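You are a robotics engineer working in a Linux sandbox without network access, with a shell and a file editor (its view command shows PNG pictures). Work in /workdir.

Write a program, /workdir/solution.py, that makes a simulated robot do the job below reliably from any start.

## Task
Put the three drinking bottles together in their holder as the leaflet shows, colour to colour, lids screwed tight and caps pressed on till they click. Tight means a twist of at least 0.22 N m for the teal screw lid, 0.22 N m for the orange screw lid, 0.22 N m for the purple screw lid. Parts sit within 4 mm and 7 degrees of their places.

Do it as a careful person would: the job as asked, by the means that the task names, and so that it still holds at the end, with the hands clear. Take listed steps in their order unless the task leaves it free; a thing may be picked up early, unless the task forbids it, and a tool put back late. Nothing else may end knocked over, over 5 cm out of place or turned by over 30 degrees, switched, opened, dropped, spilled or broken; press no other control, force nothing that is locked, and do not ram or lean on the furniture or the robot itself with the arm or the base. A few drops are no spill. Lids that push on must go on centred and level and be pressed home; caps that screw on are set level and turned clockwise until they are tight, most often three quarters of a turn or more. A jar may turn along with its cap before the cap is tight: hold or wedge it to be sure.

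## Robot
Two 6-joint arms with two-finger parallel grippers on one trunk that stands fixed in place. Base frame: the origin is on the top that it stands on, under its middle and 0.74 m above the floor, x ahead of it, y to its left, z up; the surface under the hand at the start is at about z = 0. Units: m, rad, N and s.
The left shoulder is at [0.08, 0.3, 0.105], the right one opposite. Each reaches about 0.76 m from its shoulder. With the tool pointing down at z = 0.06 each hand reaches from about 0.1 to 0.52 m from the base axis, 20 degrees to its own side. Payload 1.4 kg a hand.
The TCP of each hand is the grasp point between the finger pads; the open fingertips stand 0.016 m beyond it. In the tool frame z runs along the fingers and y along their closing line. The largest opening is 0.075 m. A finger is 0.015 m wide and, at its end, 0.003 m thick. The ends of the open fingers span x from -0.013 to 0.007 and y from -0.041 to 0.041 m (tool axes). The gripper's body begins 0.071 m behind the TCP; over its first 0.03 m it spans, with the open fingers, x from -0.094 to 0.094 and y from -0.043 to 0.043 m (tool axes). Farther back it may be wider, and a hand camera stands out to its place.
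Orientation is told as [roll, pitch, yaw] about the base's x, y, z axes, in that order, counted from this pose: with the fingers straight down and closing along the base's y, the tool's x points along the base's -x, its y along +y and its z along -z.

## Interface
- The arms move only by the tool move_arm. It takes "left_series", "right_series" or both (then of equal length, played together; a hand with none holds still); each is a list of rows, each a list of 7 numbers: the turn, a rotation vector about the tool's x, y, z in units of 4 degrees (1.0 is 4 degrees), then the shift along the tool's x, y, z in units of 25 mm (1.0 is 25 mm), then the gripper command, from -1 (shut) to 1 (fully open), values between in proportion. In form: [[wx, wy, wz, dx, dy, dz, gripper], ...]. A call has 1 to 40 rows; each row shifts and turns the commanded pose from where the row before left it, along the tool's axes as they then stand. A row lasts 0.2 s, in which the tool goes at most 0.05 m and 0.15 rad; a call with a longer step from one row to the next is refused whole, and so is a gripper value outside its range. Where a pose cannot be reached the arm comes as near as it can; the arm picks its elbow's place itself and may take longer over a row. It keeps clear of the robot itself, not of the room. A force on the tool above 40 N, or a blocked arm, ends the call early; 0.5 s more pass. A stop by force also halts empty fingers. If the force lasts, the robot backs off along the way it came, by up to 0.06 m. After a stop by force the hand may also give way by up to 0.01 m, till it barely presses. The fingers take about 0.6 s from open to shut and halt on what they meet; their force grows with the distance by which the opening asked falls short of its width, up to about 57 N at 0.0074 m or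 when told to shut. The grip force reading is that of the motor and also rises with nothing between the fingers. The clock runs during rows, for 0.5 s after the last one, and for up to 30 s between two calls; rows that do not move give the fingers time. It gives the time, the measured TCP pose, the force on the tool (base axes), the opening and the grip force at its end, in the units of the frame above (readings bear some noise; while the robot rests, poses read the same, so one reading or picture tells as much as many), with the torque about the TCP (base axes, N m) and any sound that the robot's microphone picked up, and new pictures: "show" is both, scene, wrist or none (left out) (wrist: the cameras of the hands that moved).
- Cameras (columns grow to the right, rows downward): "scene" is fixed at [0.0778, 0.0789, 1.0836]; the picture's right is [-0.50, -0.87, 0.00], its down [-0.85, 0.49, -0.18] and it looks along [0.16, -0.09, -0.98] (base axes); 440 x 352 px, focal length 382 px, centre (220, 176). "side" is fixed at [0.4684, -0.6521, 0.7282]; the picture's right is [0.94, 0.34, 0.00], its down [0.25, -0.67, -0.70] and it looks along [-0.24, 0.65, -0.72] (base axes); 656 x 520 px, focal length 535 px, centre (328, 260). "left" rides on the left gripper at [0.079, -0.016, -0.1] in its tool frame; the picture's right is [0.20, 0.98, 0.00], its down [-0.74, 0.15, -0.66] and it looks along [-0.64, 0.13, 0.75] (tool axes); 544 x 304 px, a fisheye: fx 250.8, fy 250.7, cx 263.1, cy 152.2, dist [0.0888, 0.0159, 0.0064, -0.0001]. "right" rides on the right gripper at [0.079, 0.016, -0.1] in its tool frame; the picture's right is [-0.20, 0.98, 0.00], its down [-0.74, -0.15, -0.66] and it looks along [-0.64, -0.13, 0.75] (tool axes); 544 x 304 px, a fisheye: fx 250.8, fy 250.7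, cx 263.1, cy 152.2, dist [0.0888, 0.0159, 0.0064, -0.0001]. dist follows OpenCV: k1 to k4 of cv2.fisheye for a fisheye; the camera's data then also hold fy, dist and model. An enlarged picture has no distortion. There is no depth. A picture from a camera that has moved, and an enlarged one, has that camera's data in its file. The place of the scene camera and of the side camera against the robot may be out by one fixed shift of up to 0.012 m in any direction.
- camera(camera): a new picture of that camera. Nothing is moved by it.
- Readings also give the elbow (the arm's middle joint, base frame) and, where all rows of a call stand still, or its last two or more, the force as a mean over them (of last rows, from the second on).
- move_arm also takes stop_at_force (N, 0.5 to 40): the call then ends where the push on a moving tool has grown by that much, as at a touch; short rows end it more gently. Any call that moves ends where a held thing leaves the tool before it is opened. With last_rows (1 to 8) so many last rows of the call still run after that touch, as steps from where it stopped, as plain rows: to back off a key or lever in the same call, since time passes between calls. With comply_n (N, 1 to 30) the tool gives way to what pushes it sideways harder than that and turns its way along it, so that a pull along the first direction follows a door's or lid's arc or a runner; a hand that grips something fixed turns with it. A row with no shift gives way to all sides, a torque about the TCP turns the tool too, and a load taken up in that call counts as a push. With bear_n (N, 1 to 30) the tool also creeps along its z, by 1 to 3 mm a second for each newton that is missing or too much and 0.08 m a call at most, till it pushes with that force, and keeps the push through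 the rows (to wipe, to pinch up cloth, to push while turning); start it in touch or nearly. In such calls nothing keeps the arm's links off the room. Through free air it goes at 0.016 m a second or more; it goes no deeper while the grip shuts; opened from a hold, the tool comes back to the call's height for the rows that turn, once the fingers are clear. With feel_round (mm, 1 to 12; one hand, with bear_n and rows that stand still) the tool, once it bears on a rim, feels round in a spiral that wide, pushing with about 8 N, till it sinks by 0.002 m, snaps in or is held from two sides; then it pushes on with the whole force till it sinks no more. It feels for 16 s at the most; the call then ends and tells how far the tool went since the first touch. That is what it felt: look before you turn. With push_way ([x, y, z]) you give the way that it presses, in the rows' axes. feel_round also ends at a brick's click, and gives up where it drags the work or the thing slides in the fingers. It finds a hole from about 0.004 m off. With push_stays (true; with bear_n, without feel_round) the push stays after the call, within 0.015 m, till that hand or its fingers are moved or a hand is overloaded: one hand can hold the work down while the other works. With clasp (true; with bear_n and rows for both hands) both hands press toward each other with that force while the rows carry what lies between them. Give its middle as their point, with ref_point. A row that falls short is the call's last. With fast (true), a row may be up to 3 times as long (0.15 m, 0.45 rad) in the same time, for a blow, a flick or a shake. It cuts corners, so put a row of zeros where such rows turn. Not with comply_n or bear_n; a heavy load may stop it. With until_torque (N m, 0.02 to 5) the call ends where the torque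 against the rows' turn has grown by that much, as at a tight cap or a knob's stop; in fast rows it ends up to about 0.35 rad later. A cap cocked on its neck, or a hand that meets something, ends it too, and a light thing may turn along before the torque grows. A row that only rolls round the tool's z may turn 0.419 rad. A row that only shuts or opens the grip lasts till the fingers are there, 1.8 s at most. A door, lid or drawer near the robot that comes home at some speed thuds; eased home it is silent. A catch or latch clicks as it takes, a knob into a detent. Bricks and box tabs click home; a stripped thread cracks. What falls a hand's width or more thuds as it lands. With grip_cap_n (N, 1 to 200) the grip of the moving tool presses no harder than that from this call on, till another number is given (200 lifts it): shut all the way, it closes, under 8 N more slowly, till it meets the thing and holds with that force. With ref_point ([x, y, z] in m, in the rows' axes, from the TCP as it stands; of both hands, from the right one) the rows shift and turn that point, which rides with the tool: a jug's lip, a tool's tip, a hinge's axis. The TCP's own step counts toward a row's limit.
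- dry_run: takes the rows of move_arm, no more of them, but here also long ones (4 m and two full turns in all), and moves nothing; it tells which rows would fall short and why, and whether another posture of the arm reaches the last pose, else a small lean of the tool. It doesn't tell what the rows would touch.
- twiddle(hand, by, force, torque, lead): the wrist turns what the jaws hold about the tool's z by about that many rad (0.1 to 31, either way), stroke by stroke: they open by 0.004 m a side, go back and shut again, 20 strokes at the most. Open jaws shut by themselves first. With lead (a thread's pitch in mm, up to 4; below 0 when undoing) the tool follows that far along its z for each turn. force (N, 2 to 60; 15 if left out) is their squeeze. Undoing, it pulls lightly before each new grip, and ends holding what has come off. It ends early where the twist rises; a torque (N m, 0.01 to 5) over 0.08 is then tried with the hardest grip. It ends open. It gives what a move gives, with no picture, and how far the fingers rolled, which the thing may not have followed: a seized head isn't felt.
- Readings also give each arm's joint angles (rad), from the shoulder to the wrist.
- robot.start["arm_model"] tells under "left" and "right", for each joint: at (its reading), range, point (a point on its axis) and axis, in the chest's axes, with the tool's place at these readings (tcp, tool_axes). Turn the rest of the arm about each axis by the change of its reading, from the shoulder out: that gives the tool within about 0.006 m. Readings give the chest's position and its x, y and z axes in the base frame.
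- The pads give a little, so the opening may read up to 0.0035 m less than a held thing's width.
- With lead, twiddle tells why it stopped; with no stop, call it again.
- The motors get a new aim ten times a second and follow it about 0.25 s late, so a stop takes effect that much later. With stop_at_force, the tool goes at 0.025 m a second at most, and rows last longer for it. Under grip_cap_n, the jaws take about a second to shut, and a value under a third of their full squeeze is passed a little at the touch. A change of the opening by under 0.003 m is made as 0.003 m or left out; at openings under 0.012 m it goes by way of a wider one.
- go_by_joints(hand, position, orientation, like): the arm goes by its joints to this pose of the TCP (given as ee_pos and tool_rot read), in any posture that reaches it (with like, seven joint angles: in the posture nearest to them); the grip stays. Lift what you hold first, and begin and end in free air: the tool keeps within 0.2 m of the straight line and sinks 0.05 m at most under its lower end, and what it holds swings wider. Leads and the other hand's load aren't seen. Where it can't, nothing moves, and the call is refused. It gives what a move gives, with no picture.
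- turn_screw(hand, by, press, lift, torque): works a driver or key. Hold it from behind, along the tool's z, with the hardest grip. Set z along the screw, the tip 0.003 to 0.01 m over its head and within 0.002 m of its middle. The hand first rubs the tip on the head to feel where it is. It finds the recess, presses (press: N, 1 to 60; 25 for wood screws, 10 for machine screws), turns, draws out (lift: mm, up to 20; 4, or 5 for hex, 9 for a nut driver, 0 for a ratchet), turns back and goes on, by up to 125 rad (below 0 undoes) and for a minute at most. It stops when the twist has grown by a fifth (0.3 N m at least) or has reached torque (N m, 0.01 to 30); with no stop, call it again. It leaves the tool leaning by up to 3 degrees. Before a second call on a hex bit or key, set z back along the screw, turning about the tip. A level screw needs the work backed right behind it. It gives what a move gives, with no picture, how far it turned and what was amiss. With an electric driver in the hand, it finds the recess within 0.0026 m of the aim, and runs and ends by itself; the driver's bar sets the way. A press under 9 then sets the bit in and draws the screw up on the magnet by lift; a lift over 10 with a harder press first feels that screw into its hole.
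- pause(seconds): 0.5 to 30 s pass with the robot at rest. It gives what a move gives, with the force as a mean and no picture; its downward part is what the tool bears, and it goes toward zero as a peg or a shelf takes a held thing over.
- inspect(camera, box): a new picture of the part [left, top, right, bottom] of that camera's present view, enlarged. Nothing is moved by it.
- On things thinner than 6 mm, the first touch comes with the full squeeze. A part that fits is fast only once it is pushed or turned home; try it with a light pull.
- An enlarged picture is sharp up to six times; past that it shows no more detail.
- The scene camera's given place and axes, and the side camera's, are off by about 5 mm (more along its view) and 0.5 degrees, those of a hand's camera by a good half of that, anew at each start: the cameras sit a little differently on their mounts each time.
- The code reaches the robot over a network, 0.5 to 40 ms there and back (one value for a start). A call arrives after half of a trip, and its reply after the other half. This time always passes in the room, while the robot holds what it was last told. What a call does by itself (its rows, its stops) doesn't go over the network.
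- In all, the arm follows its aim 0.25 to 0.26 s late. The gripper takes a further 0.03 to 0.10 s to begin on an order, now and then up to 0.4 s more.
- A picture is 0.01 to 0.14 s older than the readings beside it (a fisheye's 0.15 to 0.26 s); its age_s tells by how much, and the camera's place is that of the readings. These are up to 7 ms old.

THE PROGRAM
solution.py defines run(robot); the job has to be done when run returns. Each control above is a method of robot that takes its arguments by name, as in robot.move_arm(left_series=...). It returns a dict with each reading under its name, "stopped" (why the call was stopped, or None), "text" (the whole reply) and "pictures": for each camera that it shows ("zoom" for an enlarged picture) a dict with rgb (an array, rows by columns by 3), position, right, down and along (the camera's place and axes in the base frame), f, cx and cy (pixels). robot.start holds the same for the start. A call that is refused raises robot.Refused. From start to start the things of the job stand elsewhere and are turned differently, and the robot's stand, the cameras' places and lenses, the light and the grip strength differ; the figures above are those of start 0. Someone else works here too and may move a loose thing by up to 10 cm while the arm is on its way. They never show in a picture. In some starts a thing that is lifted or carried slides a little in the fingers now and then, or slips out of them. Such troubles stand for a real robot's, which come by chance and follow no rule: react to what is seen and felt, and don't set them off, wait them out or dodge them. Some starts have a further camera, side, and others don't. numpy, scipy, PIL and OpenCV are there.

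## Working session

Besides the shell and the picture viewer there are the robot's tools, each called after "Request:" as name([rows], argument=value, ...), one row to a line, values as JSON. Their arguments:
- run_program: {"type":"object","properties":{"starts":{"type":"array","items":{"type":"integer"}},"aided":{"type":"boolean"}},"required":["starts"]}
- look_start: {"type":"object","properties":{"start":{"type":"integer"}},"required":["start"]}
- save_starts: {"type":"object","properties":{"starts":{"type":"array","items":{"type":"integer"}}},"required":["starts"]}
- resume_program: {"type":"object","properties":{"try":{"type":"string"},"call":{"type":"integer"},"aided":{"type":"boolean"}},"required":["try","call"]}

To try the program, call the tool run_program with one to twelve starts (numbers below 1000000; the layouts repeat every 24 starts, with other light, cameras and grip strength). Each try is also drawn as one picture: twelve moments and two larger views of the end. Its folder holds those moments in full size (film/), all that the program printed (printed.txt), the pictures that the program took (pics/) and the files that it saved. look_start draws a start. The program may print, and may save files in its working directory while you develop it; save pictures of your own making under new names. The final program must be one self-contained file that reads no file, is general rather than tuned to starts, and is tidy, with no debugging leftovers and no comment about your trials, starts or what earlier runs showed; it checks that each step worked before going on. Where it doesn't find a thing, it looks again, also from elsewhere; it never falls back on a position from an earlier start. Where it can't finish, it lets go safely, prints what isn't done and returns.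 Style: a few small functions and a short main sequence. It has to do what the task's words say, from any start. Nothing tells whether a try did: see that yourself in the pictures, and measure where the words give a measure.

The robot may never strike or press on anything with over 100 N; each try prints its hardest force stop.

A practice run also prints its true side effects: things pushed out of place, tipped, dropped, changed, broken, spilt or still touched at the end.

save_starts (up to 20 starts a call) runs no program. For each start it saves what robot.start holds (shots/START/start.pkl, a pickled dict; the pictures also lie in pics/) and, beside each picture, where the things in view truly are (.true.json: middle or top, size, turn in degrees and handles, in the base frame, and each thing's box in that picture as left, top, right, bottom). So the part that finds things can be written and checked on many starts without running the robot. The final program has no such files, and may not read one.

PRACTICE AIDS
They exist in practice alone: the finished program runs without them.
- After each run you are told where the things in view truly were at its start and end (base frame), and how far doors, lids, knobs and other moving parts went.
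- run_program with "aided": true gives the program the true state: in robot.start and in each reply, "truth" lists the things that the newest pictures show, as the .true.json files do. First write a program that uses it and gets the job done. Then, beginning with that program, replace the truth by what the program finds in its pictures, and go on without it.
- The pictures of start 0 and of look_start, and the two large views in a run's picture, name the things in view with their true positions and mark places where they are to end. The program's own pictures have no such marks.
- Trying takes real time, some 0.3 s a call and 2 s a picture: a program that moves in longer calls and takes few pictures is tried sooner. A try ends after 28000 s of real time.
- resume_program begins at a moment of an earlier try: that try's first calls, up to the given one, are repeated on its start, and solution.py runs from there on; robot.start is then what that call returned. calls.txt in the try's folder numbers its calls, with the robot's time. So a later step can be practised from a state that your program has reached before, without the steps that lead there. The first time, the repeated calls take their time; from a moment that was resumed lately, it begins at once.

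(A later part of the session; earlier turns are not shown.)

View /workdir/view/tops.png

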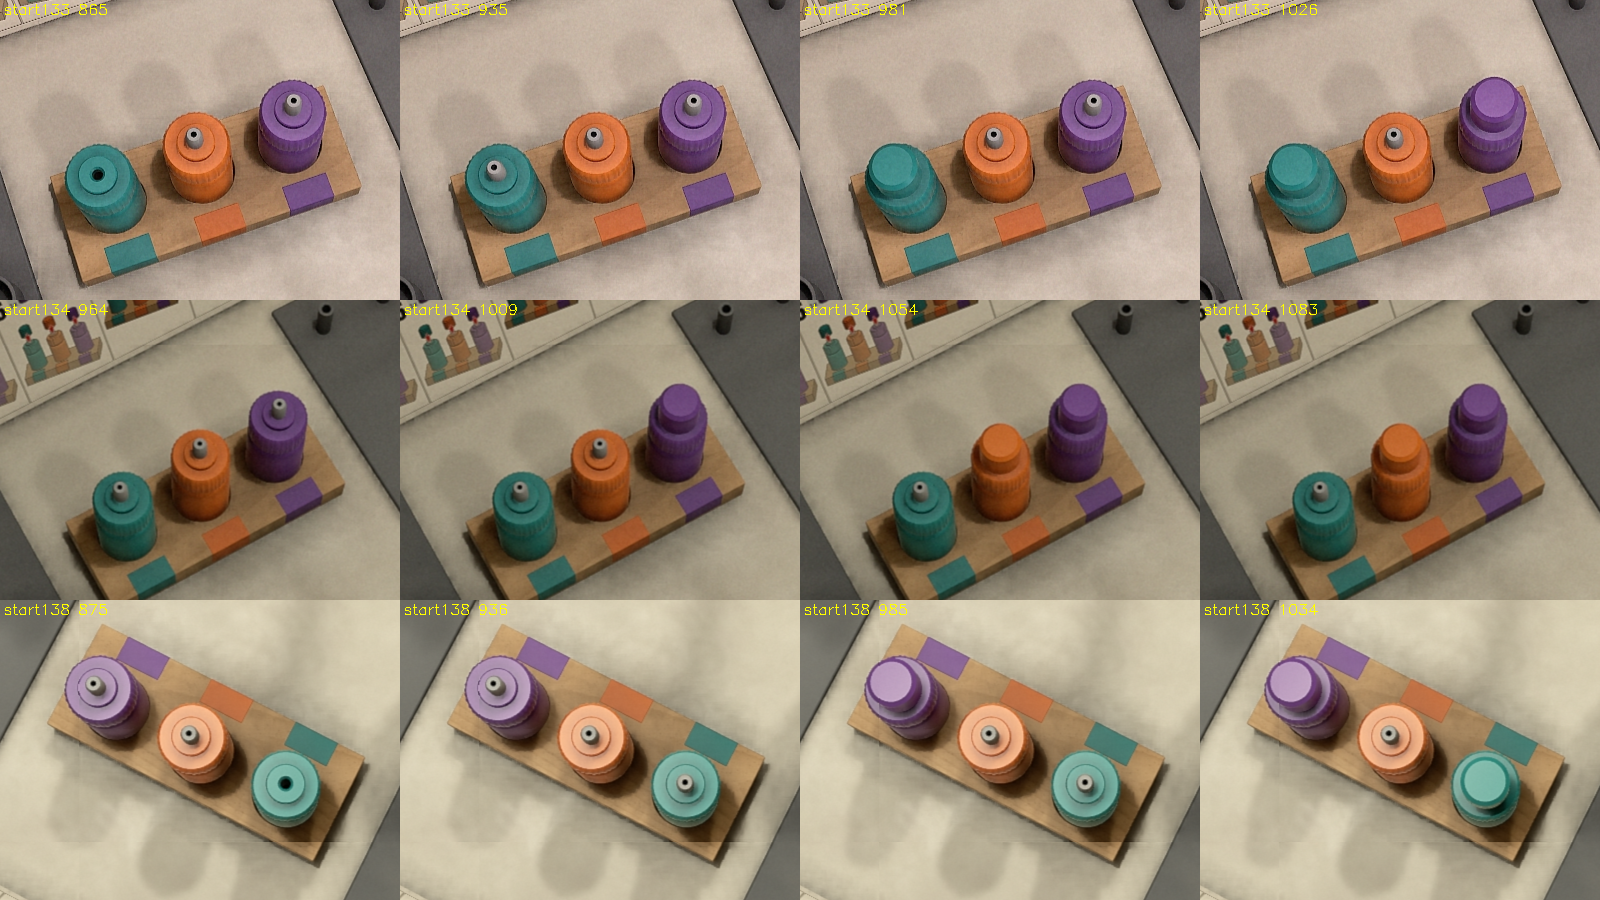

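View /workdir/view/o1.png

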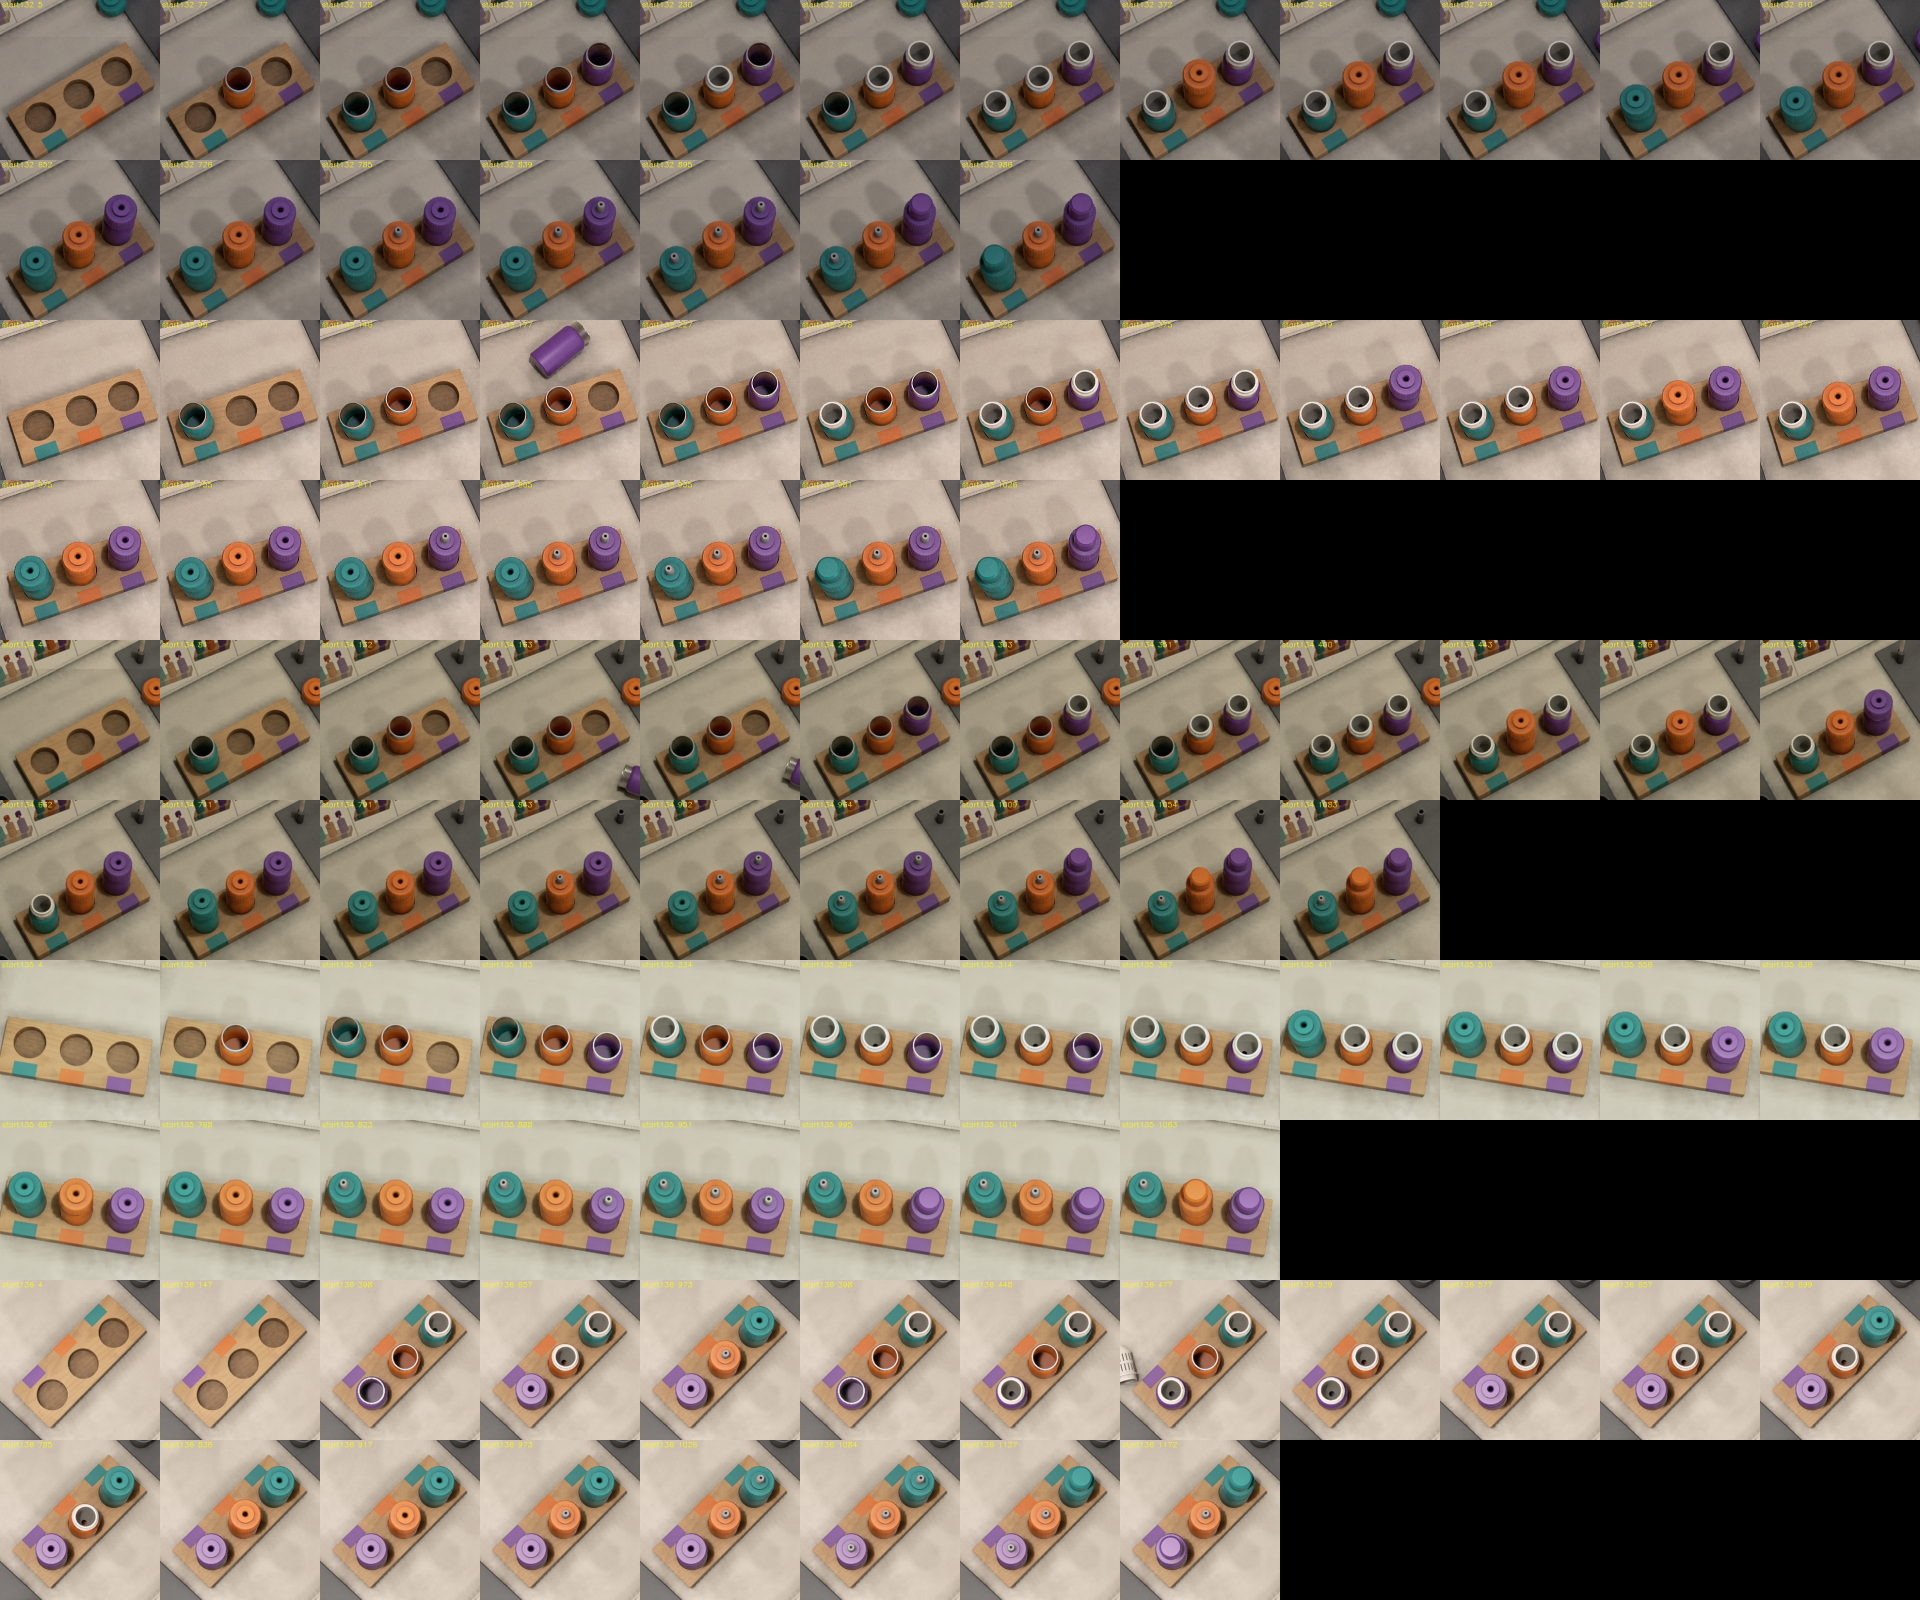

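View /workdir/view/o2.png

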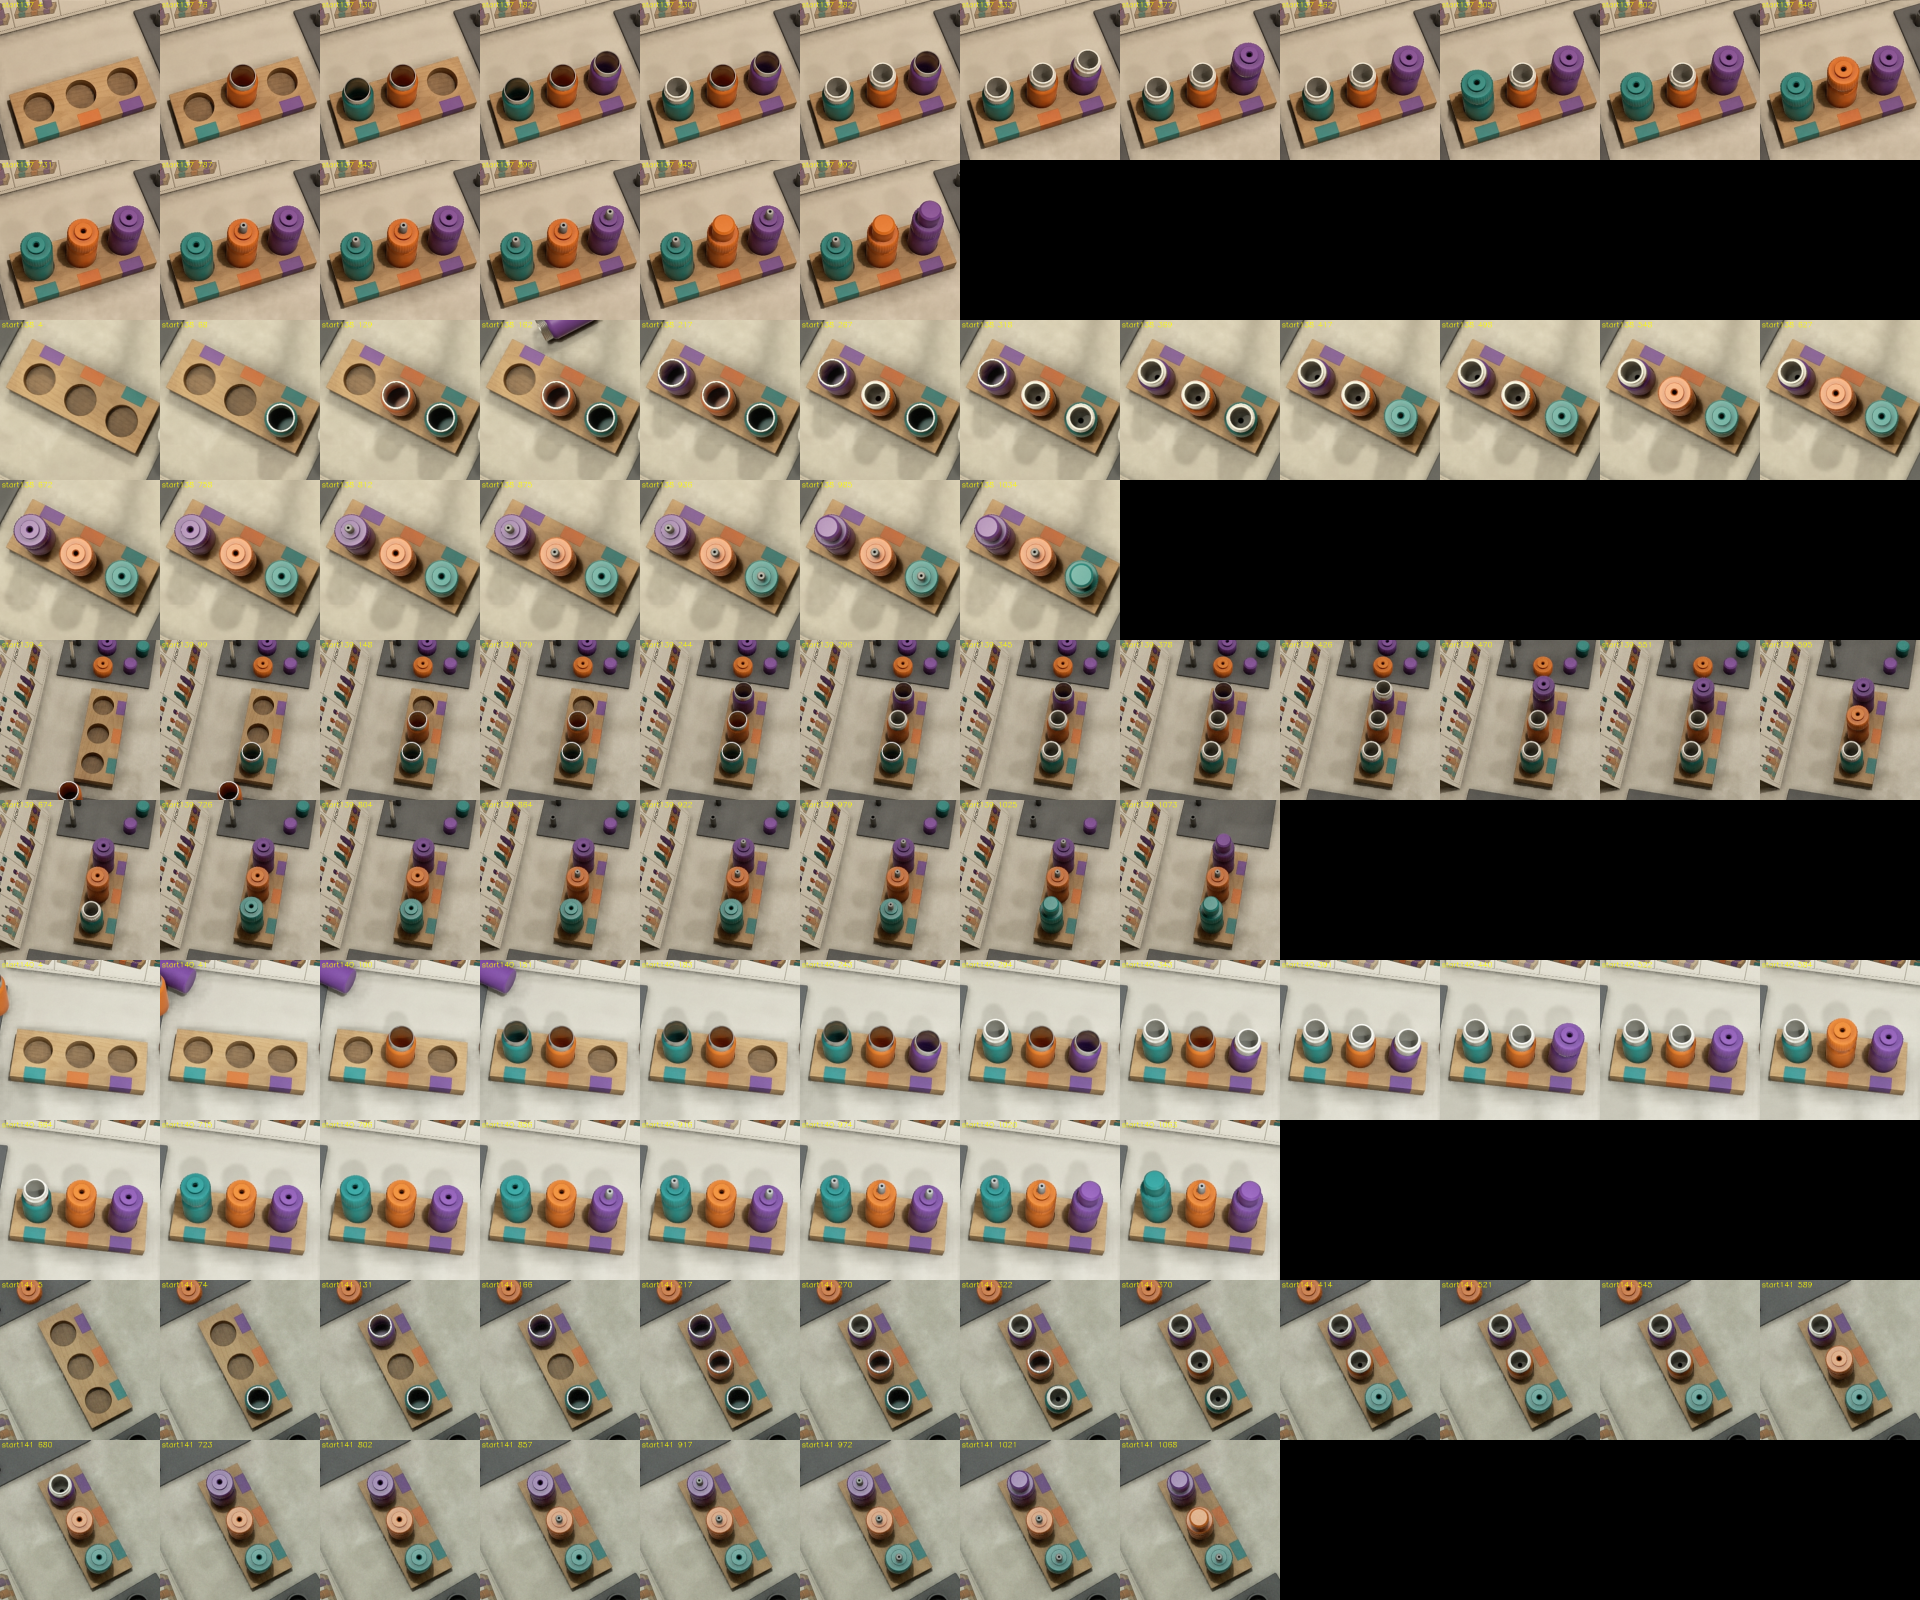

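View /workdir/runs/042_start140/film.png

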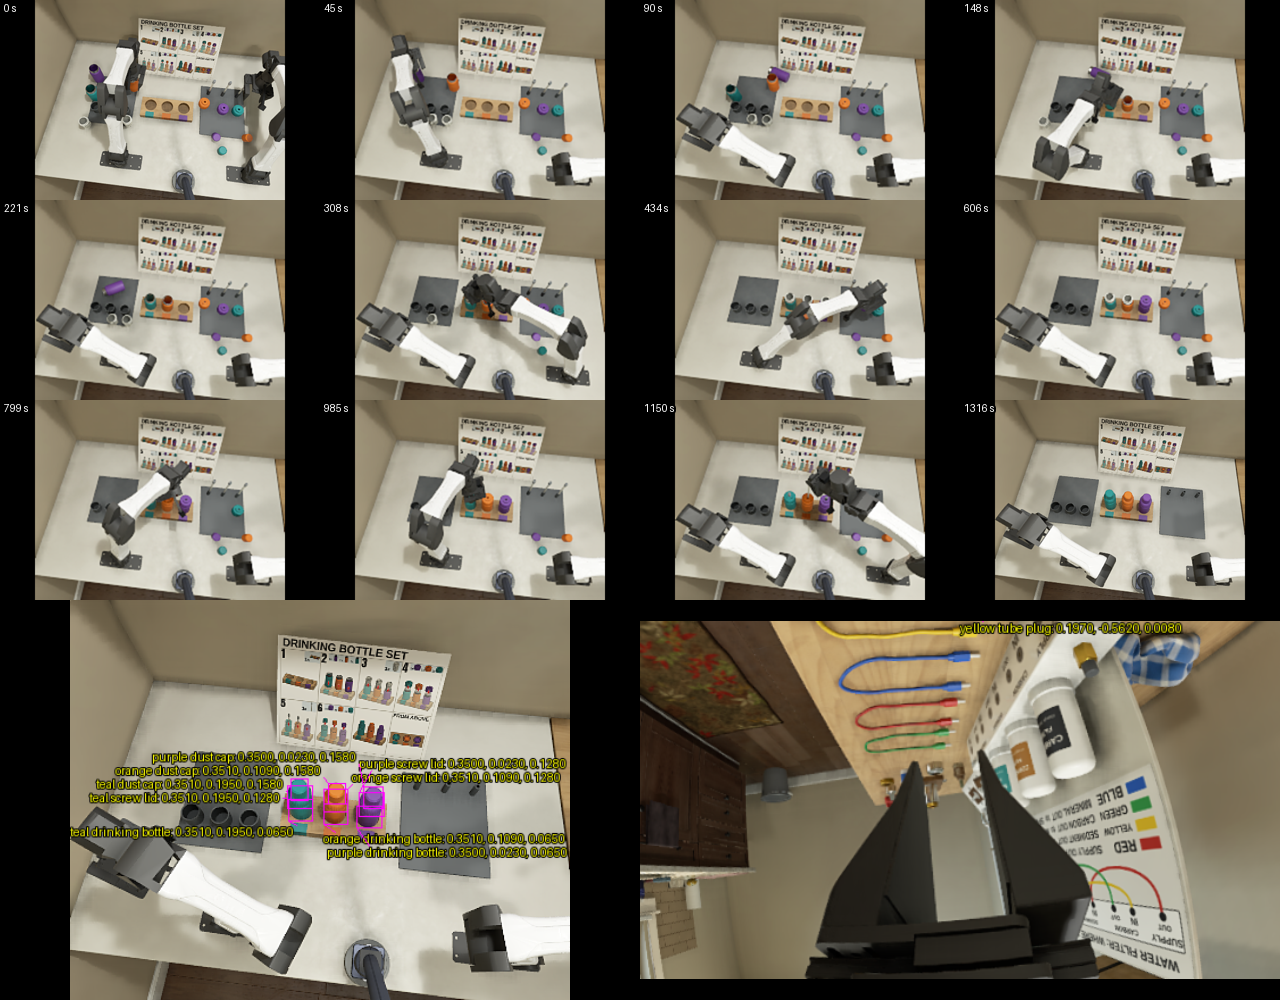

